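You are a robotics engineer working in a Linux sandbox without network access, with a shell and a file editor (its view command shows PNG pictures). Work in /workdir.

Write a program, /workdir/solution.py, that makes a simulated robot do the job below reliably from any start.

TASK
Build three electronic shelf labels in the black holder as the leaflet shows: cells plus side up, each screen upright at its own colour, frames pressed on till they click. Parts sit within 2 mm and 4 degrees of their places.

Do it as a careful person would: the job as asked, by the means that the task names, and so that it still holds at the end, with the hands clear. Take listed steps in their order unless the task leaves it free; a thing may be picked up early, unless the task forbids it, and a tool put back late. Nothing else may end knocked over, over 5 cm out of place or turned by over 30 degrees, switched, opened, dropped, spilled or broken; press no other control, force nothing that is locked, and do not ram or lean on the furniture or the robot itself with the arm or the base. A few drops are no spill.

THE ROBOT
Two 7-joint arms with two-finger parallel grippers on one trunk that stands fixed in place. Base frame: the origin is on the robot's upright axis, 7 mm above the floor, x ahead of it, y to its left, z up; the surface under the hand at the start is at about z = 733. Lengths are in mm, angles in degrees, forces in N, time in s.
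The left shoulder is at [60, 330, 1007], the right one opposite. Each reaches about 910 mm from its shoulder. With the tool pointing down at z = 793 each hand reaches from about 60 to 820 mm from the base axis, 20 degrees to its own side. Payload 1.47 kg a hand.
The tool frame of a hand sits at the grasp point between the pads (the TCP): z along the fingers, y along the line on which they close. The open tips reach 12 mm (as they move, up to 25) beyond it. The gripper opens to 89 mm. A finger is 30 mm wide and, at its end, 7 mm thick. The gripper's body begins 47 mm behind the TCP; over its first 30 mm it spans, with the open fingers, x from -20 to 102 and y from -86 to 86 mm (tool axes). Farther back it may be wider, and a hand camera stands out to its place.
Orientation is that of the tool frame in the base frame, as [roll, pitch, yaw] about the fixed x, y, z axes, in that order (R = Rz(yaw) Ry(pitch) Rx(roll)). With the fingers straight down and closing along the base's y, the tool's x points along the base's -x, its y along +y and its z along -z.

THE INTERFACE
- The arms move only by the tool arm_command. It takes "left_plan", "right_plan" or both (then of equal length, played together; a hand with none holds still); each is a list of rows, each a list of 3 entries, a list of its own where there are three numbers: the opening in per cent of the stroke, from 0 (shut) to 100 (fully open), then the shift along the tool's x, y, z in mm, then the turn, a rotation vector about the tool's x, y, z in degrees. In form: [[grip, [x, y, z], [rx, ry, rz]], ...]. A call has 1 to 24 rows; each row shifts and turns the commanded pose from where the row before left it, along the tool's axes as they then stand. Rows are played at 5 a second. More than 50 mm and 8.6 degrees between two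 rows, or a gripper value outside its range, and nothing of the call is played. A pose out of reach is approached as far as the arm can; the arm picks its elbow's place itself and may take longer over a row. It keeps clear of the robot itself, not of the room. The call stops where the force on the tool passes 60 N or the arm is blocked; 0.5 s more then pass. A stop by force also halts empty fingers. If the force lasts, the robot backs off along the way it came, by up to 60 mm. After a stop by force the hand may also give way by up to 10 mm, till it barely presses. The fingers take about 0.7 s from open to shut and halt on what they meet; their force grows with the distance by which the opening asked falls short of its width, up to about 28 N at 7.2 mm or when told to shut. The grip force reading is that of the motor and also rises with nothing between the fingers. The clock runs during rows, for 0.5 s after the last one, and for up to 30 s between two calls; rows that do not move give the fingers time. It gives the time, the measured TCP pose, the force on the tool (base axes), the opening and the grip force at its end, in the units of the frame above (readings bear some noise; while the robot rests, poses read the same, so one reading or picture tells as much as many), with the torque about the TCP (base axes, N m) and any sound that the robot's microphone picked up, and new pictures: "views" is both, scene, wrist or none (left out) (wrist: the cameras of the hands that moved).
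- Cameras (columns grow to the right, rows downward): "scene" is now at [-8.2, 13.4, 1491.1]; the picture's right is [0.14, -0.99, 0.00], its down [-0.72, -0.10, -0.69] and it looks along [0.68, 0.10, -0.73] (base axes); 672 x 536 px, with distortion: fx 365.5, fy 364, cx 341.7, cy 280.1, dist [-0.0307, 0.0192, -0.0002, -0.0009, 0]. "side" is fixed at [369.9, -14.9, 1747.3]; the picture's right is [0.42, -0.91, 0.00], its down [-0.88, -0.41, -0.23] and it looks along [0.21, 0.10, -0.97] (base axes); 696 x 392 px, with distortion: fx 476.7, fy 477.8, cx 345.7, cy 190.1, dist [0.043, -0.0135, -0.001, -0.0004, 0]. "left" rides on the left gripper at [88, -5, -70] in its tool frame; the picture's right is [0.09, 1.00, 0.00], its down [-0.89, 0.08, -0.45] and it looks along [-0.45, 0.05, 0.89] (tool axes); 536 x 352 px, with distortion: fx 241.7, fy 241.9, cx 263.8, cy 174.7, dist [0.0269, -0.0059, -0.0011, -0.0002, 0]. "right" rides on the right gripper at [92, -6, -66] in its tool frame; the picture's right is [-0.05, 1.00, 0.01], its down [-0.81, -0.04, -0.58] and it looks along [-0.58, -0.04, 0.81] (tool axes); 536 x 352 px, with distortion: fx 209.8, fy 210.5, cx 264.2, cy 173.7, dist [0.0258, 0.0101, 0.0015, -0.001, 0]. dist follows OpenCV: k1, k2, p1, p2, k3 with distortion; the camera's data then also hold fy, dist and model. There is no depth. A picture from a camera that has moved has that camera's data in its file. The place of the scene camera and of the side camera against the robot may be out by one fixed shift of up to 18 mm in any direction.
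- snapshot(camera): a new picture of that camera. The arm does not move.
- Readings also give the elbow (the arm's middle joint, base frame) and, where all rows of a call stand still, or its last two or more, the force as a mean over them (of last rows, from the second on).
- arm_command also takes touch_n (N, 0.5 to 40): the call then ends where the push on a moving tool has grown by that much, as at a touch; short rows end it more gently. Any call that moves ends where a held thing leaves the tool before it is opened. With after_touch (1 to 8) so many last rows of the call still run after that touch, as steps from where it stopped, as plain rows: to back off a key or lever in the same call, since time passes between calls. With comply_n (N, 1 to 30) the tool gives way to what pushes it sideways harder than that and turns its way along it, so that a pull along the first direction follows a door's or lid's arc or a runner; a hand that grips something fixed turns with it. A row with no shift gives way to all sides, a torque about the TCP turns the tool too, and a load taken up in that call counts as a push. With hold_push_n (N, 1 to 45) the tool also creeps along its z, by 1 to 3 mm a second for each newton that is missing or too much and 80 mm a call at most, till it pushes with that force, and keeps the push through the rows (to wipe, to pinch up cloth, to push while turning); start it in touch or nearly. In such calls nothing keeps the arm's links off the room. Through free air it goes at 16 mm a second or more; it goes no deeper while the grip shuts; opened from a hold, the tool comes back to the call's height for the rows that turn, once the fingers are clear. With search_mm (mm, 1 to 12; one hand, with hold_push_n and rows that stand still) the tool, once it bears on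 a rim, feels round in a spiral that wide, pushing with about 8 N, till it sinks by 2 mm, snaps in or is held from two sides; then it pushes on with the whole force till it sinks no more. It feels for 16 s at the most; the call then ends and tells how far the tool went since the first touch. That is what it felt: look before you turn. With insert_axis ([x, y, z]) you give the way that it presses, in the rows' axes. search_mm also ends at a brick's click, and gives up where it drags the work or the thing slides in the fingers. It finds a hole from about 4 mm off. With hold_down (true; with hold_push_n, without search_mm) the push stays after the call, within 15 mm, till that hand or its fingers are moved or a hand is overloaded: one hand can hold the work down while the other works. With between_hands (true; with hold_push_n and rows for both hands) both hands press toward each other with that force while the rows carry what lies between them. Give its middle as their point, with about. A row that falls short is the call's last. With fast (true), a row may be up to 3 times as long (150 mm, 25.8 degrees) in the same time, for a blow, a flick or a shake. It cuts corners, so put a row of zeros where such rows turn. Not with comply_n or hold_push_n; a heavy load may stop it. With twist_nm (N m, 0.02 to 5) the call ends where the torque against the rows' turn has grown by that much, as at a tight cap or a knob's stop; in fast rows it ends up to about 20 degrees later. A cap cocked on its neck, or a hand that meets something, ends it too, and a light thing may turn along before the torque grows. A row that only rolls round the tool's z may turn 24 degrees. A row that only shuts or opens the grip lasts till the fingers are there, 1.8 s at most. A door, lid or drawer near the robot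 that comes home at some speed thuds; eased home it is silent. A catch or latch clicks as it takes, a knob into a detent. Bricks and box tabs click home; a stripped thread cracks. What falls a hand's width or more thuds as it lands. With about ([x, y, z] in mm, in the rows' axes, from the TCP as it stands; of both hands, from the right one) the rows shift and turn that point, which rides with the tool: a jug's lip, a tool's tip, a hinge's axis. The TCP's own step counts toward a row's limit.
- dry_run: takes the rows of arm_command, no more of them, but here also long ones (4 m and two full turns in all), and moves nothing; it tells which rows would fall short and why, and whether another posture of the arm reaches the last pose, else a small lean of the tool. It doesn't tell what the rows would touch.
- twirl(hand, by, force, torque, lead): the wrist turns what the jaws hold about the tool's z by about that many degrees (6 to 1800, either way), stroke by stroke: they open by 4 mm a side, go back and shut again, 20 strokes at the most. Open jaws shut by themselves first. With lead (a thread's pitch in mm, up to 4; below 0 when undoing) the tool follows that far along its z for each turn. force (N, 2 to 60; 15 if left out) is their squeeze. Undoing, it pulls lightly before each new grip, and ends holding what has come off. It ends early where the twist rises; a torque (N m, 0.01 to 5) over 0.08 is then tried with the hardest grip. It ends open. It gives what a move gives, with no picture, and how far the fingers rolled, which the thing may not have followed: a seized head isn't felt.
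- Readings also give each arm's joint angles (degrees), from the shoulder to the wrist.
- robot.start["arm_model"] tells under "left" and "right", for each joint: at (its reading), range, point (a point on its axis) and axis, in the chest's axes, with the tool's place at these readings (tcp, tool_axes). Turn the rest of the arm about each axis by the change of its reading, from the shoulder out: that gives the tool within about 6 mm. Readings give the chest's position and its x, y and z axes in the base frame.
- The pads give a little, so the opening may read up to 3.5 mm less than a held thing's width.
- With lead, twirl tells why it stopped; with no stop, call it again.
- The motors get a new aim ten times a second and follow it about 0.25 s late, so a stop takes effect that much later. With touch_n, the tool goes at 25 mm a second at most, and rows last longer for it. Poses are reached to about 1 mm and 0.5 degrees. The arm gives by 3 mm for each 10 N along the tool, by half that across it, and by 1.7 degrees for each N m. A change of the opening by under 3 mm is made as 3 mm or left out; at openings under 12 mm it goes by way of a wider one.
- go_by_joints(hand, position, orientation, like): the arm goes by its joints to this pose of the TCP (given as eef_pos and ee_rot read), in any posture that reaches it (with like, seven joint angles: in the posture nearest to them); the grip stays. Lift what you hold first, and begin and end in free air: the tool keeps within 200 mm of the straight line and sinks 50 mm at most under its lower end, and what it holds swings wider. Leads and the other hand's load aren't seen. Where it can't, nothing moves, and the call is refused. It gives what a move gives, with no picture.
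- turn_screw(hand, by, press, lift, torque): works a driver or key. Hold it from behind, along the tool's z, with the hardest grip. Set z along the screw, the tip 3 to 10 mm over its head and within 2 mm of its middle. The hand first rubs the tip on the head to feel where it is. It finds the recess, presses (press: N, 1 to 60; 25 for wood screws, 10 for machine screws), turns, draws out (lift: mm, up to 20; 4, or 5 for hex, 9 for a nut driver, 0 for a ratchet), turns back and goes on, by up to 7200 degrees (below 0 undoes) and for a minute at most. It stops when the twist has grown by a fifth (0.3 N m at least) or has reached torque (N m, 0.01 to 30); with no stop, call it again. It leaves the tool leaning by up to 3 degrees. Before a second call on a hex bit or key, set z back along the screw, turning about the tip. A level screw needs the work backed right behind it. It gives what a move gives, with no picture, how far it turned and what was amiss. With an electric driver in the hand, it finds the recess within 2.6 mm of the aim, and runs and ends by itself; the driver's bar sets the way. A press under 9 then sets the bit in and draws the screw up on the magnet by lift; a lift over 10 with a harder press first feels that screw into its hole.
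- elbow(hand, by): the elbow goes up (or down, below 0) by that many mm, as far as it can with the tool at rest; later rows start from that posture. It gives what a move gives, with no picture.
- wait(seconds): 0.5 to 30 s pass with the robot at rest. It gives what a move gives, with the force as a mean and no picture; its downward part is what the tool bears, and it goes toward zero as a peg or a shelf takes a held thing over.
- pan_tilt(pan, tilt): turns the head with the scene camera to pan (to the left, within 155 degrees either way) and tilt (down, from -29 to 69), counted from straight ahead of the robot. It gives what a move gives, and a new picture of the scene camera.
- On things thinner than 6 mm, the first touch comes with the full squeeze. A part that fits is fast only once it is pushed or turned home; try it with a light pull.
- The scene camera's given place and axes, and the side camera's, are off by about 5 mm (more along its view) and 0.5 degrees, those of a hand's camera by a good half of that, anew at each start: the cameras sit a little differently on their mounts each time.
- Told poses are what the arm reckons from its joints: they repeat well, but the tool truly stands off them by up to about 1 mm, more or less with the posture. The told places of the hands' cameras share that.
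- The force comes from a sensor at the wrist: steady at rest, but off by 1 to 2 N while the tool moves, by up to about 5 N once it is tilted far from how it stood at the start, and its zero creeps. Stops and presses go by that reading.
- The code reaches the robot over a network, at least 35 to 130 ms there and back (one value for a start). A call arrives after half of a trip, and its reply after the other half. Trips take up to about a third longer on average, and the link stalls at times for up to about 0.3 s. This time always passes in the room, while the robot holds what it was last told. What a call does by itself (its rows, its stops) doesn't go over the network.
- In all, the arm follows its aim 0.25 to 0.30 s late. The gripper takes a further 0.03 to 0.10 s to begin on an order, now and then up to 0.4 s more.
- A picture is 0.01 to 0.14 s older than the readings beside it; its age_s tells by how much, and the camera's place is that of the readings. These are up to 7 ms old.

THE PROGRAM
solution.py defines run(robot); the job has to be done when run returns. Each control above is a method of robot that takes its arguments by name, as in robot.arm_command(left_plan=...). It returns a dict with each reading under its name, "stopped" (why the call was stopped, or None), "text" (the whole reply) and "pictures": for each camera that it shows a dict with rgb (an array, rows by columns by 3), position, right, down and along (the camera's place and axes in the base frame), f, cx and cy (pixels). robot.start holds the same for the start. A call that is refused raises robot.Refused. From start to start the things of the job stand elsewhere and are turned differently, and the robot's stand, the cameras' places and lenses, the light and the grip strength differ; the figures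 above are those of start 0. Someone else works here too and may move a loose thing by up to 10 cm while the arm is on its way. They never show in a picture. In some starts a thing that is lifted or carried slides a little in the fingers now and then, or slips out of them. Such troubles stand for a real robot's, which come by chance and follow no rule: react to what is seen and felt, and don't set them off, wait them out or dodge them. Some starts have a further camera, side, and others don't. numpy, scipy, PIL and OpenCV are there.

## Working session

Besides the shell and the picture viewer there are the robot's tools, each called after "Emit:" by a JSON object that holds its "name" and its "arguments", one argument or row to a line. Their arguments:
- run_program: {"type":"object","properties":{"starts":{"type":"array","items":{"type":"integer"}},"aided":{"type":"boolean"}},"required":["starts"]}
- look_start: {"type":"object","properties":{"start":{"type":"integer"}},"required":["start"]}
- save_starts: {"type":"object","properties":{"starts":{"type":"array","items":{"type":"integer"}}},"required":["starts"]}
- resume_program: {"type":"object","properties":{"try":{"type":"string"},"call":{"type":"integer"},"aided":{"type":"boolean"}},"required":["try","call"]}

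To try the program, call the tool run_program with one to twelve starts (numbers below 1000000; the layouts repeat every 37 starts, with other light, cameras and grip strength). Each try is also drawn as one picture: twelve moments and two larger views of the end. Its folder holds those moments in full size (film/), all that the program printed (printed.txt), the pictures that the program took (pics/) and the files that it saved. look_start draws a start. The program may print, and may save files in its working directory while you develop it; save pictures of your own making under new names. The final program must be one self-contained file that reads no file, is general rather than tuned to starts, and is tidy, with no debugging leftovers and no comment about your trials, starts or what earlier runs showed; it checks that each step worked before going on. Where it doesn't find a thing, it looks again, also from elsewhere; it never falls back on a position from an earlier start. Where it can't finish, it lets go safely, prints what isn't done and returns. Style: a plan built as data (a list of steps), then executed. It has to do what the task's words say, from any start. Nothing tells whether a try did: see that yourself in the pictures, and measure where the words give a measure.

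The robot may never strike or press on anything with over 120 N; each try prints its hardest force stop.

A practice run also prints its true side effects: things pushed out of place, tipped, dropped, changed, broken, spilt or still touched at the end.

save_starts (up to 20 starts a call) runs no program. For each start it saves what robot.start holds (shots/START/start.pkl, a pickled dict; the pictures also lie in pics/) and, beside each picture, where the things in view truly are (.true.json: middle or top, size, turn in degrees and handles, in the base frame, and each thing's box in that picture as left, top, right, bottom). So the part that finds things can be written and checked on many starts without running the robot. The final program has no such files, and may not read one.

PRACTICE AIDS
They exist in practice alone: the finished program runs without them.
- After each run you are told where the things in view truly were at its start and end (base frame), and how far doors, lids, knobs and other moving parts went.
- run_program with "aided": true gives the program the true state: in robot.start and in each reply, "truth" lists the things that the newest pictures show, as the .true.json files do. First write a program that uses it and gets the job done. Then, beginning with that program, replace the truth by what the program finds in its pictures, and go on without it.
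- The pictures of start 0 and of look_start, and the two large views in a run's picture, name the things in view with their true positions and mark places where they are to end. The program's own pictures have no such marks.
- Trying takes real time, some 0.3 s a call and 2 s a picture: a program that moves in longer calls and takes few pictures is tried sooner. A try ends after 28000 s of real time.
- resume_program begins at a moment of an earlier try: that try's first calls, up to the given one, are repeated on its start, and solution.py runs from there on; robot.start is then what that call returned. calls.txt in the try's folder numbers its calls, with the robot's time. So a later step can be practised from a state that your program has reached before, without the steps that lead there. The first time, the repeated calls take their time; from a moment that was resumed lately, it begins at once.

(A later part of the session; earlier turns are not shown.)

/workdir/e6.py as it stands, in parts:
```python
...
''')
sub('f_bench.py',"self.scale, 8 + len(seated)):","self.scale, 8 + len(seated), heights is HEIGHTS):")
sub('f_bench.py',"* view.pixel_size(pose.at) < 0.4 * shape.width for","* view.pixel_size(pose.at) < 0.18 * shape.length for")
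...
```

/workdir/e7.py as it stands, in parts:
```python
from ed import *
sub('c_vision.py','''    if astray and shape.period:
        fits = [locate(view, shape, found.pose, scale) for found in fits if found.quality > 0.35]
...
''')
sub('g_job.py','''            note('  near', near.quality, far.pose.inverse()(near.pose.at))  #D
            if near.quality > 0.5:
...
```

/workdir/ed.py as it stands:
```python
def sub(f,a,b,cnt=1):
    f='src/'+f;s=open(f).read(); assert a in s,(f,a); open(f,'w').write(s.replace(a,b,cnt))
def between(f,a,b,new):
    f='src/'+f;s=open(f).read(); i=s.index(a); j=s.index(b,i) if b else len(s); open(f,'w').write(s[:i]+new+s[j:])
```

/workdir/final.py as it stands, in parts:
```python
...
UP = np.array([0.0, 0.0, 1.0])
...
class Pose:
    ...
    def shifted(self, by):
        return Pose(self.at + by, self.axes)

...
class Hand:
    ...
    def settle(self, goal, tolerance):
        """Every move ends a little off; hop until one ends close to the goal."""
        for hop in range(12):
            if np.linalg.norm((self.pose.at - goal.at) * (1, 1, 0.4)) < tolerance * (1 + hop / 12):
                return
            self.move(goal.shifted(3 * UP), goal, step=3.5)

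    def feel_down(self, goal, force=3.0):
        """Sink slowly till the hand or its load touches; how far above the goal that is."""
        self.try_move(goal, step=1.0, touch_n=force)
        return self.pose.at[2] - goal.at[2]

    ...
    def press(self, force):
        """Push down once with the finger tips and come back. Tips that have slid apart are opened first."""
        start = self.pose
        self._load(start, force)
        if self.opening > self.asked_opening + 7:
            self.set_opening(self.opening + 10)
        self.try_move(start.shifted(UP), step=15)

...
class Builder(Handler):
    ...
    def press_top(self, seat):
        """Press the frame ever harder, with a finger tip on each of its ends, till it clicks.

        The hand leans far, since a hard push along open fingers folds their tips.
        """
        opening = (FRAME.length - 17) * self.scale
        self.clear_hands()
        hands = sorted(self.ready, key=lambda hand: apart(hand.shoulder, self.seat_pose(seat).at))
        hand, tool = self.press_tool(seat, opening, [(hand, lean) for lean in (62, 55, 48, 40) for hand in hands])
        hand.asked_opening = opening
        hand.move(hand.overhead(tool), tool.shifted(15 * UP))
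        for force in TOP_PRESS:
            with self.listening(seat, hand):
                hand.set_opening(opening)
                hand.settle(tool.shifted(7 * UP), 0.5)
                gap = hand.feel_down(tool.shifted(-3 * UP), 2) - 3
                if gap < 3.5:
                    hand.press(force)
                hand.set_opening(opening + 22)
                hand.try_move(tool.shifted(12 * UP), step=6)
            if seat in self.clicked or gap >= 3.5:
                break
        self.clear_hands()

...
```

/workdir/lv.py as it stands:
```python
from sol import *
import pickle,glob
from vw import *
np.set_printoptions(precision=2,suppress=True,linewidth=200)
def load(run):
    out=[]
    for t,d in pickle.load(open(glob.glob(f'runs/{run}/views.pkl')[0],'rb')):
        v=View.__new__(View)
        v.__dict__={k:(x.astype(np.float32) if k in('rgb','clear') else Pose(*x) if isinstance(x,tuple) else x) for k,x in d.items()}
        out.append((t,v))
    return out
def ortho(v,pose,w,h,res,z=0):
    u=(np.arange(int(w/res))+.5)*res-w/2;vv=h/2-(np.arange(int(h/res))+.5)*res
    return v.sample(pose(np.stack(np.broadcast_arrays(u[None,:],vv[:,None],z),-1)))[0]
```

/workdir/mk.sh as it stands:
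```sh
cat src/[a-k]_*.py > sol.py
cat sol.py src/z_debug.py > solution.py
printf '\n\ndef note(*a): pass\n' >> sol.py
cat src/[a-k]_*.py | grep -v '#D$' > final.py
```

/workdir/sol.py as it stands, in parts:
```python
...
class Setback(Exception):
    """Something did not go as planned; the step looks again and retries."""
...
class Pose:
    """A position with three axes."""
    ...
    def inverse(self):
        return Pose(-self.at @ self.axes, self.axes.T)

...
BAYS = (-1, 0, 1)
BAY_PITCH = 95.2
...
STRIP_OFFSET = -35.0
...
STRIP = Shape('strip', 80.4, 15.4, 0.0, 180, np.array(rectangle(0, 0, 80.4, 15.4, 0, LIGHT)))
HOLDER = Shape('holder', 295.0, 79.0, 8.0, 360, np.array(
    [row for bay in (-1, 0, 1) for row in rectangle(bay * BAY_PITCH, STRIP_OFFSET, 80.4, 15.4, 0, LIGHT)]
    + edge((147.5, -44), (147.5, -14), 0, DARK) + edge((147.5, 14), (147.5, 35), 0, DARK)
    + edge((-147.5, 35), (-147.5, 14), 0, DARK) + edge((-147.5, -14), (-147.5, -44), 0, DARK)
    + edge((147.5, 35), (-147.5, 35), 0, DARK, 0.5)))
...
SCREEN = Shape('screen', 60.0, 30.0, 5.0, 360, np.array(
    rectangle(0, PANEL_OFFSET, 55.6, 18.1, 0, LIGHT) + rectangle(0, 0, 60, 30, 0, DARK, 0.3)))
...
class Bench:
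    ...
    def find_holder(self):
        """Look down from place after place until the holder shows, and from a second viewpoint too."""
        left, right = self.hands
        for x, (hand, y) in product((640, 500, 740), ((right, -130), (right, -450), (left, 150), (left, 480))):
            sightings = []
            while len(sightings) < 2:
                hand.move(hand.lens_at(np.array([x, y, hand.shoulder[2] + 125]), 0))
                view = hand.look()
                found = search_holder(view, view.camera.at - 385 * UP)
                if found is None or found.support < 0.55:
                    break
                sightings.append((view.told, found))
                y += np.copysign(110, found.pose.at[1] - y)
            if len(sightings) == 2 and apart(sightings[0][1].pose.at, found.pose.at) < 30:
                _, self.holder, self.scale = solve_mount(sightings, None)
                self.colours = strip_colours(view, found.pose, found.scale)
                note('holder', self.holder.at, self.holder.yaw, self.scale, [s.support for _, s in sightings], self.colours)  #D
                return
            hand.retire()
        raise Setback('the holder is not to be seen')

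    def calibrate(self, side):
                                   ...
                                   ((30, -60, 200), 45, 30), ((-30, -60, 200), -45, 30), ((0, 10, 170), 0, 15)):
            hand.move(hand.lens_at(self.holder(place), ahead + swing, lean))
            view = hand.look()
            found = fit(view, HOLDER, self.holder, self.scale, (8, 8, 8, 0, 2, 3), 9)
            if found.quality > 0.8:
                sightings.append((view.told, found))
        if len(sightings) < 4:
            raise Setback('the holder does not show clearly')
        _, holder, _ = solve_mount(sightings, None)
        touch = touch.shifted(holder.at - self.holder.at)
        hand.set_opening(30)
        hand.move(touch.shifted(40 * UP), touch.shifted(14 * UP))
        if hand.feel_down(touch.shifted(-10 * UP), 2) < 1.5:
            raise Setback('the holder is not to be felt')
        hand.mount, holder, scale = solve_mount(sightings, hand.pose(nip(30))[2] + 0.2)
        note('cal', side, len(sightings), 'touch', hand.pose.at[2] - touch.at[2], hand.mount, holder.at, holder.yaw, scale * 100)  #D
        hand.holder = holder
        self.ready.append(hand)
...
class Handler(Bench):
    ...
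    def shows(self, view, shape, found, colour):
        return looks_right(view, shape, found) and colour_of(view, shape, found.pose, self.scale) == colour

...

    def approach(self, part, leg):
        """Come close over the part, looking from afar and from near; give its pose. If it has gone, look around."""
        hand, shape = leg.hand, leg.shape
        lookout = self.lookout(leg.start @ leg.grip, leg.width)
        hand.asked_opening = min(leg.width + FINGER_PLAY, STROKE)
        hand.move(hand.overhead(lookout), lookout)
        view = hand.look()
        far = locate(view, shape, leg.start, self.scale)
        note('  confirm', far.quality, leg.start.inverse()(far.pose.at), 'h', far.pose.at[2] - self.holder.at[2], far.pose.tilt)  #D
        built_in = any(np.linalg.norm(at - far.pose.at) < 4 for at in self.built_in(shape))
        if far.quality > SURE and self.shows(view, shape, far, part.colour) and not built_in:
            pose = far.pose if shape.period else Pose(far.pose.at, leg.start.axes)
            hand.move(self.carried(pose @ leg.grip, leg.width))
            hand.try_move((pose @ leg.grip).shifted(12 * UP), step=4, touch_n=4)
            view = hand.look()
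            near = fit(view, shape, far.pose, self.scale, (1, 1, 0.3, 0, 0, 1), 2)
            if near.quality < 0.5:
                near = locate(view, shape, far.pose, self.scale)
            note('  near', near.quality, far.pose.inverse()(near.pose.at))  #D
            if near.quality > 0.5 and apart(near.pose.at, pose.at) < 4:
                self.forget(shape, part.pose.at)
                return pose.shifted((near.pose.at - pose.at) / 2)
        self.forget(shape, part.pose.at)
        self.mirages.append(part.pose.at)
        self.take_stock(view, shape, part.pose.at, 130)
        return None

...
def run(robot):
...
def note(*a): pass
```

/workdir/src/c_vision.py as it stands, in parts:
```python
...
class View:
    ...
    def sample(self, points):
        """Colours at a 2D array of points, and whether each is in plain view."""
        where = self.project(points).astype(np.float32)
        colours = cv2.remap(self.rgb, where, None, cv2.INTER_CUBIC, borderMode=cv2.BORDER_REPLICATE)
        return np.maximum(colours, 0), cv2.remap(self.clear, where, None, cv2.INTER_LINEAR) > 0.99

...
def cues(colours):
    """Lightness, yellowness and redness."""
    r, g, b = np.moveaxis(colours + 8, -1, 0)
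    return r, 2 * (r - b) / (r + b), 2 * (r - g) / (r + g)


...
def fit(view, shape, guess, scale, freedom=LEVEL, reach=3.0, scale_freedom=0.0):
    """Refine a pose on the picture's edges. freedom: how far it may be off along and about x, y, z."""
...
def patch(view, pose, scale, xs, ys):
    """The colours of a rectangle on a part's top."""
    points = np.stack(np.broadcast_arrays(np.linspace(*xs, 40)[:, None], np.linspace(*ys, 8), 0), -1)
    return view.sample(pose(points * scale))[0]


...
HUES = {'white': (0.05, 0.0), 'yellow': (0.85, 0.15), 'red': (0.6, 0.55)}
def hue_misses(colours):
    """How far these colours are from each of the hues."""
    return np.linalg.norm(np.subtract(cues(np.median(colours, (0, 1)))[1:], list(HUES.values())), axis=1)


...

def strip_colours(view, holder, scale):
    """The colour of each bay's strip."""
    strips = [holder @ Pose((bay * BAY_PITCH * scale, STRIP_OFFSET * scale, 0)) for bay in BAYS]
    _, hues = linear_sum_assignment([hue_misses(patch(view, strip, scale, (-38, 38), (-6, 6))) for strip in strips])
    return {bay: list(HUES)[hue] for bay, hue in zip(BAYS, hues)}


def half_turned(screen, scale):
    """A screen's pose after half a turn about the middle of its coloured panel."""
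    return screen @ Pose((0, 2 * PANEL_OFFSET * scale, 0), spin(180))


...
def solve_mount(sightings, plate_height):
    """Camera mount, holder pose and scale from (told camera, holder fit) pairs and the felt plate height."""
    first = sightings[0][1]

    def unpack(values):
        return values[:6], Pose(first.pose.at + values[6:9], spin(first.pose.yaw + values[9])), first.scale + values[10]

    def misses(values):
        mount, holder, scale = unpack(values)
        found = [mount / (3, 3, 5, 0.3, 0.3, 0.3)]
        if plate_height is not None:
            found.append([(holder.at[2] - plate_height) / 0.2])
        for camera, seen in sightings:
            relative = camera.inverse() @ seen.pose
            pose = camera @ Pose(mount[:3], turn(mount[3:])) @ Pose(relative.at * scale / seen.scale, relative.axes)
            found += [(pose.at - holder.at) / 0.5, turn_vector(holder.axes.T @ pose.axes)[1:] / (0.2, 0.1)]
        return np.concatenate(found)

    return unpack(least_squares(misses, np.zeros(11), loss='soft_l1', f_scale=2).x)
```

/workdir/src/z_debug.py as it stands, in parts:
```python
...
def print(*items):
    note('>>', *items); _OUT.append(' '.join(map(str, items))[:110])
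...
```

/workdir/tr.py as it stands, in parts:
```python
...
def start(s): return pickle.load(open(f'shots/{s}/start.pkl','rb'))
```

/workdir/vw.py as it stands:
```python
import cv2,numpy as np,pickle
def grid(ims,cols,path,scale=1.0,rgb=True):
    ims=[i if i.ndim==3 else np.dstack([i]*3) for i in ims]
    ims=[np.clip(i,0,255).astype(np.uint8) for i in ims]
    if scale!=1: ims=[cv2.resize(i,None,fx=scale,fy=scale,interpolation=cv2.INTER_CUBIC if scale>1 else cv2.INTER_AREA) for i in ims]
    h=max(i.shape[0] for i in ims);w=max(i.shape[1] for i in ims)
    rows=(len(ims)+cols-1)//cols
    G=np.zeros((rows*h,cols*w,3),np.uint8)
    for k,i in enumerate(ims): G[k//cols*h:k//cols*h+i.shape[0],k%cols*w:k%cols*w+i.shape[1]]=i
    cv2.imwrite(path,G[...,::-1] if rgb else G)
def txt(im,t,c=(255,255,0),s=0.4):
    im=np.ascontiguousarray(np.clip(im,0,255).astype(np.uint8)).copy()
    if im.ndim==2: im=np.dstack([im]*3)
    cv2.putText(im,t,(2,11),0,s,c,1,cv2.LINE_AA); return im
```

View /workdir/v/a.png

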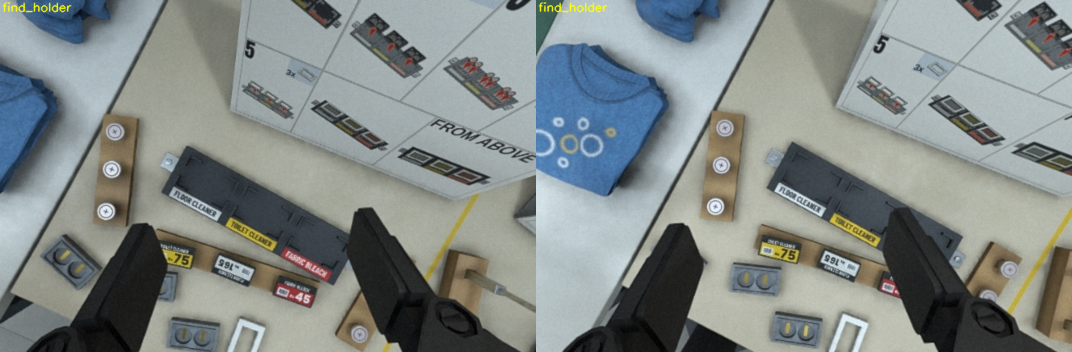

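```bash
cd /workdir && python - <<'E'
from ed import *
between('c_vision.py','def strip_colours','def half_turned','''def strip_colours(sightings):
    """The colour of each bay's strip, from those (view, holder fit) pairs in which all of it shows."""
    misses = {bay: [] for bay in BAYS}
    for bay, (view, (holder, scale, _, _)) in product(BAYS, sightings):
        strip = holder @ Pose((bay * BAY_PITCH * scale, STRIP_OFFSET * scale, 0))
        if view.sample(strip(STRIP.edges[None, :, :3] * scale))[1].all():
            misses[bay].append(hue_misses(patch(view, strip, scale, (-38, 38), (-6, 6))))
    strip_colours.debug = misses  #D
    if not all(misses.values()):
        raise Setback('one of the coloured strips does not show')
    _, hues = linear_sum_assignment([np.median(misses[bay], 0) for bay in BAYS])
    return {bay: list(HUES)[hue] for bay, hue in zip(BAYS, hues)}


''')
sub('c_vision.py','from (told camera, holder fit) pairs','from (view, holder fit) pairs')
sub('c_vision.py','''        for camera, seen in sightings:
            relative = camera.inverse() @ seen.pose
            pose = camera @ Pose(''','''        for view, seen in sightings:
            relative = view.told.inverse() @ seen.pose
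            pose = view.told @ Pose(''')
sub('f_bench.py','sightings.append((view.told, found))','sightings.append((view, found))',2)
sub('f_bench.py','''                self.colours = strip_colours(view, found.pose, found.scale)
''','')
sub('f_bench.py',''', self.colours)  #D''',''')  #D''')
sub('f_bench.py','''        _, holder, _ = solve_mount(sightings, None)
''','''        self.colours = self.colours or strip_colours(sightings)
        note('colours', self.colours)  #D
        _, holder, _ = solve_mount(sightings, None)
''')
E
sh mk.sh; awk 'length>120' final.py; cat > t57.py <<'E'
from lv import *
import sol,collections
from multiprocessing import Pool
def work(run):
    V=load(run);c=next(v.ctx for t,v in V if t=='view_over');H=Pose(*c['holder']);k=c['scale'];out=[]
    for side in('left','right'):
        S=[(v,fit(v,HOLDER,H,k,(8,8,8,0,2,3),9)) for t,v in V if t=='calibrate' and v.ctx['side']==side]
        S=[s for s in S if s[1].quality>.8]
        if not S: continue
        col=strip_colours(S);M=strip_colours.debug;A=np.array([np.median(M[b],0) for b in BAYS])
        out.append((min(len(m) for m in M.values()),round(float((A+9*np.eye(3)-np.diag(A)[:,None]).min()),2),''.join(x[0] for x in col.values()),run[9:],side))
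    return out
R=sum(Pool(2).map(work,sorted(r[5:] for r in glob.glob('runs/04[478]_*')+glob.glob('runs/038_*'))),[])
print(len(R),collections.Counter(r[2] for r in R),collections.Counter(r[0] for r in R),sorted(R,key=lambda r:r[1])[:4])
E
OMP_NUM_THREADS=1 timeout 570 python t57.py; sed -n 333,354p runs/048_start371/log.txt | cut -c1-120; grep -A14 "^press frame [23]" runs/048_start390/log.txt | grep "top\|press" | cut -c1-120
```

```text
90 Counter({'wyr': 90}) Counter({3: 39, 4: 32, 5: 19}) [(4, 0.01, 'wyr', '128', 'right'), (3, 0.03, 'wyr', '69', 'right'), (3, 0.07, 'wyr', '134', 'right'), (3, 0.12, 'wyr', '143', 'left')]
press frame 2 home 891.40
  top right 61.17 62.00
  top gap 0.82
      press 27 [ 0.6  0.5 -1.7] [-0.6 -0.7 30.4] 64.50 [-129.3, 66.2, 131.8]
  top gap 0.92
    ! snap None 913.40
      press 36 [-0.3  0.  -1.8] [-2.4 -1.4 41.4] 60.30 [-129.5, 66.1, 132.6]
    !  stopped in row 3 (right hand): the held thing left the tool; the commanded pose is now the measured one 914.80
    off [-2.01  2.72  1.36] [0.37 0.07 0.34] [17.9, 34.1, 18.6, 105.3, -52.5, 31.5, 79.9]
  [view 96] view_over 932.50
  SEATED frame 0.92 [0.48 0.32 0.44] [ 0.    0.   -0.04]
    off [-1.33 -0.77  1.4 ] [-0.2 -0.1 -0.1] [-15.3, -19.1, -3.9, 121.2, -1.5, 77.8, -18.6]
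press frame 3 home 936.90
  top right 61.17 62.00
  top gap 3.12
      press 27 [-0.9 -0.5 -0.8] [ 5.1  1.4 27.4] 62.10 [-2.1, -27.4, 83.1]
  top gap 3.22
      press 36 [-0.9 -0.9 -1.1] [ 8.   1.7 34.4] 61.50 [-1.3, -28.5, 82.4]
  top gap 3.32
    ! snap None 969.80
      press 44 [-0.2 -3.1 -2.6] [ 5.2  0.3 44.2] 63.60 [-0.4, -28.8, 81.7]
    !  stopped in row 3 (right hand): the held thing left the tool; the commanded pose is now the measured one 971.20
press frame 2 home 822.30
press frame 3 home 831.90
  top right 54.67 62.00
  top gap 2.25
      press 27 [-0.4 -0.6 -1.2] [ 4.4  0.4 26.3] 55.30 [8.9, -49.0, 56.3]
  top gap 2.45
      press 36 [-0.7 -0.2 -1.4] [ 5.9  1.2 33.8] 55.70 [8.8, -49.3, 56.7]
  top gap 2.25
      press 44 [-1.3 -1.6 -2.3] [10.7 -0.6 37.4] 51.70 [9.1, -49.2, 57.2]
```

```bash
cd /workdir && awk '{print}' runs/048_start371/calls.txt | tail -42 | head -16 | cut -c1-110; cat > solution.py <<'E'
def run(robot):
    for c in ('scene','right','side'):
        try: r=robot.snapshot(camera=c)
        except robot.Refused: pass
    print(robot.start['right_eef_pos'],robot.start['right_ee_rot'],robot.start['right_elbow'],robot.start['right_joint angles'],robot.start['right_wrist_force'],robot.start['right_moment'])
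E
cat > t58.py <<'E'
from lv import *
from itertools import permutations
from multiprocessing import Pool
def work(run):
    V=load(run);c=next(v.ctx for t,v in V if t=='view_over');H=Pose(*c['holder']);k=c['scale'];out=[];scr=[]
    for side in('left','right'):
        S=[(v,fit(v,HOLDER,H,k,(8,8,8,0,2,3),9)) for t,v in V if t=='calibrate' and v.ctx['side']==side]
        S=[s for s in S if s[1].quality>.8]
        if not S: continue
        strip_colours(S);M=strip_colours.debug;A=np.array([np.median(M[b],0) for b in BAYS])
        T=sorted(A[[0,1,2],list(p)].sum() for p in permutations(range(3)));out.append((round(float(T[1]-T[0]),2),run[9:]))
    for t,v in V:
        c=v.ctx
        if c.get('seat',[0])[0]=='screen' and t in('approach','view_over'):
            g=Pose(*c['start']) if t=='approach' else H@Pose(np.array([c['seat'][1]*BAY_PITCH,0,13.6])*k)
            f=fit(v,SCREEN,g,k)
            if f.quality>.67:
                P=patch(v,f.pose,k,(-25,-3),(1.3,3.5));m=hue_misses(P);scr.append((int(m.argmin()),float(np.diff(np.sort(m))[0]),*cues(np.median(P,(0,1)))[1:]))
    return out,scr
R=Pool(2).map(work,sorted(r[5:] for r in glob.glob('runs/04[478]_*')+glob.glob('runs/038_*')))
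print(sorted(sum((r[0] for r in R),[]))[:5]);S=np.array(sum((r[1] for r in R),[]))
for j in range(3): print(list(HUES)[j],(S[:,0]==j).sum(),np.percentile(S[S[:,0]==j,1:],[0,2,50,98,100],axis=0).T.round(2).tolist())
E
OMP_NUM_THREADS=1 timeout 570 python t58.py
```

```text
664 914.8 s arm_command
665 916.3 s arm_command
666 917.3 s arm_command
667 921.7 s arm_command
668 927.0 s go_by_joints
669 931.7 s arm_command
670 932.5 s arm_command
671 932.5 s snapshot
672 936.9 s arm_command
673 936.9 s dry_run
674 940.8 s arm_command
675 941.8 s arm_command
676 943.0 s arm_command
677 944.0 s arm_command
678 945.2 s arm_command
679 946.2 s arm_command
[(0.61, '134'), (0.61, '143'), (0.64, '28'), (0.64, '63'), (0.64, '91')]
white 151 [[0.54, 0.6, 0.76, 0.78, 0.78], [-0.2, -0.17, -0.04, 0.12, 0.14], [-0.13, -0.12, -0.02, 0.08, 0.09]]
yellow 142 [[0.28, 0.3, 0.41, 0.47, 0.47], [0.7, 0.79, 1.06, 1.38, 1.59], [-0.01, 0.03, 0.12, 0.25, 0.27]]
red 153 [[0.17, 0.18, 0.29, 0.43, 0.45], [0.5, 0.64, 0.9, 1.21, 1.31], [0.55, 0.61, 0.89, 1.11, 1.18]]
```

```bash
cd /workdir && sed -n 678,686p runs/048_start371/calls.txt | cut -c1-140
```

```text
678 945.2 s arm_command
679 946.2 s arm_command
680 947.2 s arm_command
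681 949.0 s arm_command
682 950.1 s arm_command
683 951.1 s arm_command
684 952.3 s arm_command
685 953.3 s arm_command
686 954.5 s arm_command
```

```bash
cd /workdir && head -3 solution.py
```

```text
def run(robot):
    for c in ('scene','right','side'):
        try: r=robot.snapshot(camera=c)
```

Emit:
{"name": "resume_program", "arguments": {
  "try": "048_start371",
  "call": 682
}}

```text
start 371: the program ran to its end; ended at 950 s after 3 calls; force stops 0; side effects: el frame is still touched; picture: runs/049_start371/film.png
truly, at the start (base frame, mm): label back shell middle [467.0, 227.0, 737.0], turned -125.0 degrees; coin cell middle [570.0, 214.0, 748.0], turned -87.0 degrees; coin cell middle [556.0, -257.0, 748.0], turned 66.0 degrees; white price screen middle [506.0, 105.0, 748.0], turned -101.0 degrees; label back shell middle [430.0, 122.0, 737.0], turned -97.0 degrees; coin cell middle [628.0, 220.0, 748.0], turned 99.0 degrees; coin cell middle [611.0, -261.0, 748.0], turned -84.0 degrees; yellow price screen middle [505.0, -81.0, 748.0], turned 84.0 degrees; label back shell middle [408.0, -18.0, 737.0], turned -128.0 degrees; coin cell middle [673.0, 224.0, 748.0], turned 68.0 degrees; coin cell middle [664.0, -266.0, 748.0], turned -86.0 degrees; red price screen middle [499.0, 14.0, 748.0], turned 112.0 degrees; label front frame middle [396.0, -135.0, 735.0], turned 84.0 degrees; label front frame middle [368.0, -242.0, 735.0], turned -114.0 degrees; label front frame middle [466.0, -279.0, 735.0], turned -150.0 degrees; sign post middle [604.0, -346.0, 812.0], turned -107.0 degrees
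truly, at the end (base frame, mm): label back shell middle [655.0, 101.0, 746.0], turned -95.0 degrees; coin cell middle [654.0, 85.0, 746.0], turned -115.0 degrees; coin cell middle [639.0, -87.0, 746.0], turned 93.0 degrees; white price screen middle [655.0, 101.0, 751.0], turned -96.0 degrees; label back shell middle [637.0, -102.0, 745.0], turned -95.0 degrees; coin cell middle [656.0, 116.0, 746.0], turned 76.0 degrees; coin cell middle [644.0, -16.0, 746.0], turned -50.0 degrees; yellow price screen middle [646.0, -1.0, 751.0], turned -95.0 degrees; label back shell middle [646.0, -1.0, 746.0], turned -95.0 degrees; coin cell middle [647.0, 15.0, 746.0], turned 39.0 degrees; coin cell middle [635.0, -117.0, 746.0], turned -60.0 degrees; red price screen middle [637.0, -102.0, 751.0], turned -95.0 degrees; label front frame middle [655.0, 101.0, 753.0], turned 85.0 degrees; label front frame middle [636.0, -102.0, 754.0], turned -95.0 degrees; label front frame middle [646.0, -1.0, 753.0], turned -95.0 degrees; cell board middle [610.0, -259.0, 738.0], turned -95.0 degrees
[623.9, -102.4, 782.2] [-179.7, -62.7, -5.9] [105.9, -39.1, 1050.1] [-89.7, -77.3, 114.8, 128.3, -2.1, -27.4, 83.1] [5.1, 1.4, 27.4] [0.03, -0.67, 0.01]
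```

```bash
cd /workdir && sh mk.sh && ls runs/049_start371/pics runs/049_start371/film | head -20; python - <<'E'
from vw import *
import glob
ims=[cv2.imread(f) for f in sorted(glob.glob('runs/049_start371/pics/*.png'))[-3:]]
grid([cv2.resize(i,(int(i.shape[1]*380/i.shape[0]),380)) for i in ims],3,'v/a.png',rgb=False)
E
sed -n 344,347p runs/048_start371/log.txt | cut -c1-140; python - <<'E'
import pickle,glob
s=pickle.load(open(sorted(glob.glob('/workdir/shots/*/start.pkl'))[0],'rb'))
print(s['arm_model']['right']['range'])
E
```

```text
runs/049_start371/film:
00_0s.png
01_35s.png
02_75s.png
03_113s.png
04_171s.png
05_242s.png
06_336s.png
07_462s.png
08_633s.png
09_750s.png
10_880s.png
11_950s.png

runs/049_start371/pics:
739_scene.json
739_scene.png
740_right.json
740_right.png
741_side.json
    off [-1.33 -0.77  1.4 ] [-0.2 -0.1 -0.1] [-15.3, -19.1, -3.9, 121.2, -1.5, 77.8, -18.6]
press frame 3 home 936.90
  top right 61.17 62.00
  top gap 3.12
[[-175.0, 175.0], [-116.0, 118.0], [-175.0, 175.0], [-3.0, 181.0], [-175.0, 175.0], [-95.0, 178.0], [-175.0, 175.0]]
```

View /workdir/v/a.png

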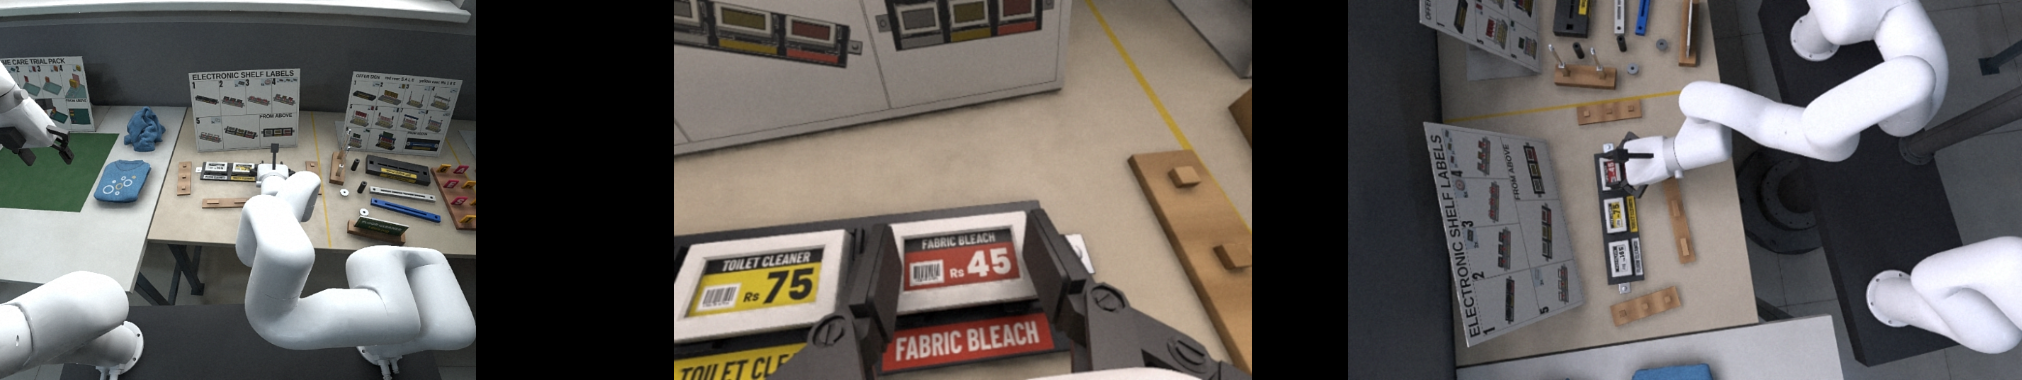

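```bash
cd /workdir && python - <<'E'
from ed import *
sub('g_job.py','''                hand.settle(tool.shifted(7 * UP), 0.5)
                gap = hand.feel_down(tool.shifted(-3 * UP), 2) - 3
                note('  top gap', gap)  #D
                if gap < 3.5:
                    hand.press(force)
''','''                hand.settle(tool.shifted(9 * UP), 0.5)
                proud = hand.feel_down(tool.shifted(-4 * UP), 2) - 4 > 5.5
                note('  top gap', hand.pose.at[2] - tool.at[2])  #D
                if not proud:
                    hand.press(force)
''')
sub('g_job.py','if seat in self.clicked or gap >= 3.5:','if seat in self.clicked or proud:')
E
sh mk.sh; python -c "import sol"; rm -rf old/src_050; cp -r src old/src_050; cp final.py solution.py; grep -c "note(\|debug" solution.py; python -c "import solution"; ls runs/048_start384/pics | tail -3; cat ends.py; python -c "
print([n%37 for n in (421,458,428,435,437,440,466,468,470,471,473,478)])"
```

```text
0
679_right.png
683_right.json
683_right.png
"ends.py PREFIX: the holder in each run's last hand-camera pictures"
from lv import *
import sys
ims=[]
for r in sorted(glob.glob(f'runs/{sys.argv[1]}*'),key=lambda r:int(r.split('start')[1])):
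    V=load(r[5:]);v=[v for t,v in V if t=='view_over' and v.ctx.get('seat')==('frame',0,0)][-1]
    ims.append(txt(ortho(v,Pose(*v.ctx['holder']),330,100,1.0,12),r[14:]))
grid(ims,3,'v/a.png')
[14, 14, 21, 28, 30, 33, 22, 24, 26, 27, 29, 34]
```

Emit:
{"name": "run_program", "arguments": {
  "starts": [384]
}}

```text
start 384: the program ran to its end; ended at 792 s after 575 calls; force stops 0; side effects: none; picture: runs/050_start384/film.png
truly, at the start (base frame, mm): label back shell middle [497.0, -144.0, 747.0], turned -140.0 degrees; coin cell middle [576.0, -213.0, 758.0], turned -113.0 degrees; coin cell middle [354.0, -593.0, 758.0], turned 62.0 degrees; white price screen middle [469.0, -399.0, 758.0], turned 63.0 degrees; label back shell middle [450.0, -263.0, 747.0], turned -101.0 degrees; coin cell middle [639.0, -226.0, 758.0], turned 67.0 degrees; coin cell middle [404.0, -631.0, 758.0], turned 30.0 degrees; yellow price screen middle [501.0, -307.0, 758.0], turned -108.0 degrees; label back shell middle [361.0, -325.0, 747.0], turned -103.0 degrees; coin cell middle [696.0, -236.0, 758.0], turned 112.0 degrees; coin cell middle [448.0, -665.0, 758.0], turned 85.0 degrees; red price screen middle [427.0, -495.0, 758.0], turned -113.0 degrees; label front frame middle [339.0, -407.0, 745.0], turned -25.0 degrees; label front frame middle [270.0, -468.0, 745.0], turned -68.0 degrees; label front frame middle [238.0, -571.0, 745.0], turned -61.0 degrees; cell board middle [401.0, -627.0, 748.0], turned -124.0 degrees
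truly, at the end (base frame, mm): label back shell middle [608.0, -365.0, 755.0], turned -123.0 degrees; coin cell middle [506.0, -525.0, 756.0], turned -143.0 degrees; coin cell middle [616.0, -352.0, 756.0], turned 90.0 degrees; white price screen middle [608.0, -365.0, 761.0], turned -123.0 degrees; label back shell middle [498.0, -538.0, 755.0], turned -123.0 degrees; coin cell middle [545.0, -464.0, 756.0], turned 39.0 degrees; coin cell middle [490.0, -551.0, 756.0], turned 56.0 degrees; yellow price screen middle [552.0, -451.0, 761.0], turned -123.0 degrees; label back shell middle [553.0, -451.0, 755.0], turned -123.0 degrees; coin cell middle [561.0, -438.0, 756.0], turned 84.0 degrees; coin cell middle [600.0, -378.0, 756.0], turned 107.0 degrees; red price screen middle [498.0, -538.0, 761.0], turned -123.0 degrees; label front frame middle [608.0, -365.0, 763.0], turned 58.0 degrees; label front frame middle [498.0, -538.0, 763.0], turned 57.0 degrees; label front frame middle [553.0, -451.0, 763.0], turned -123.0 degrees; screen board middle [467.0, -401.0, 748.0], turned -112.0 degrees
All three labels are built and their frames have clicked.
```

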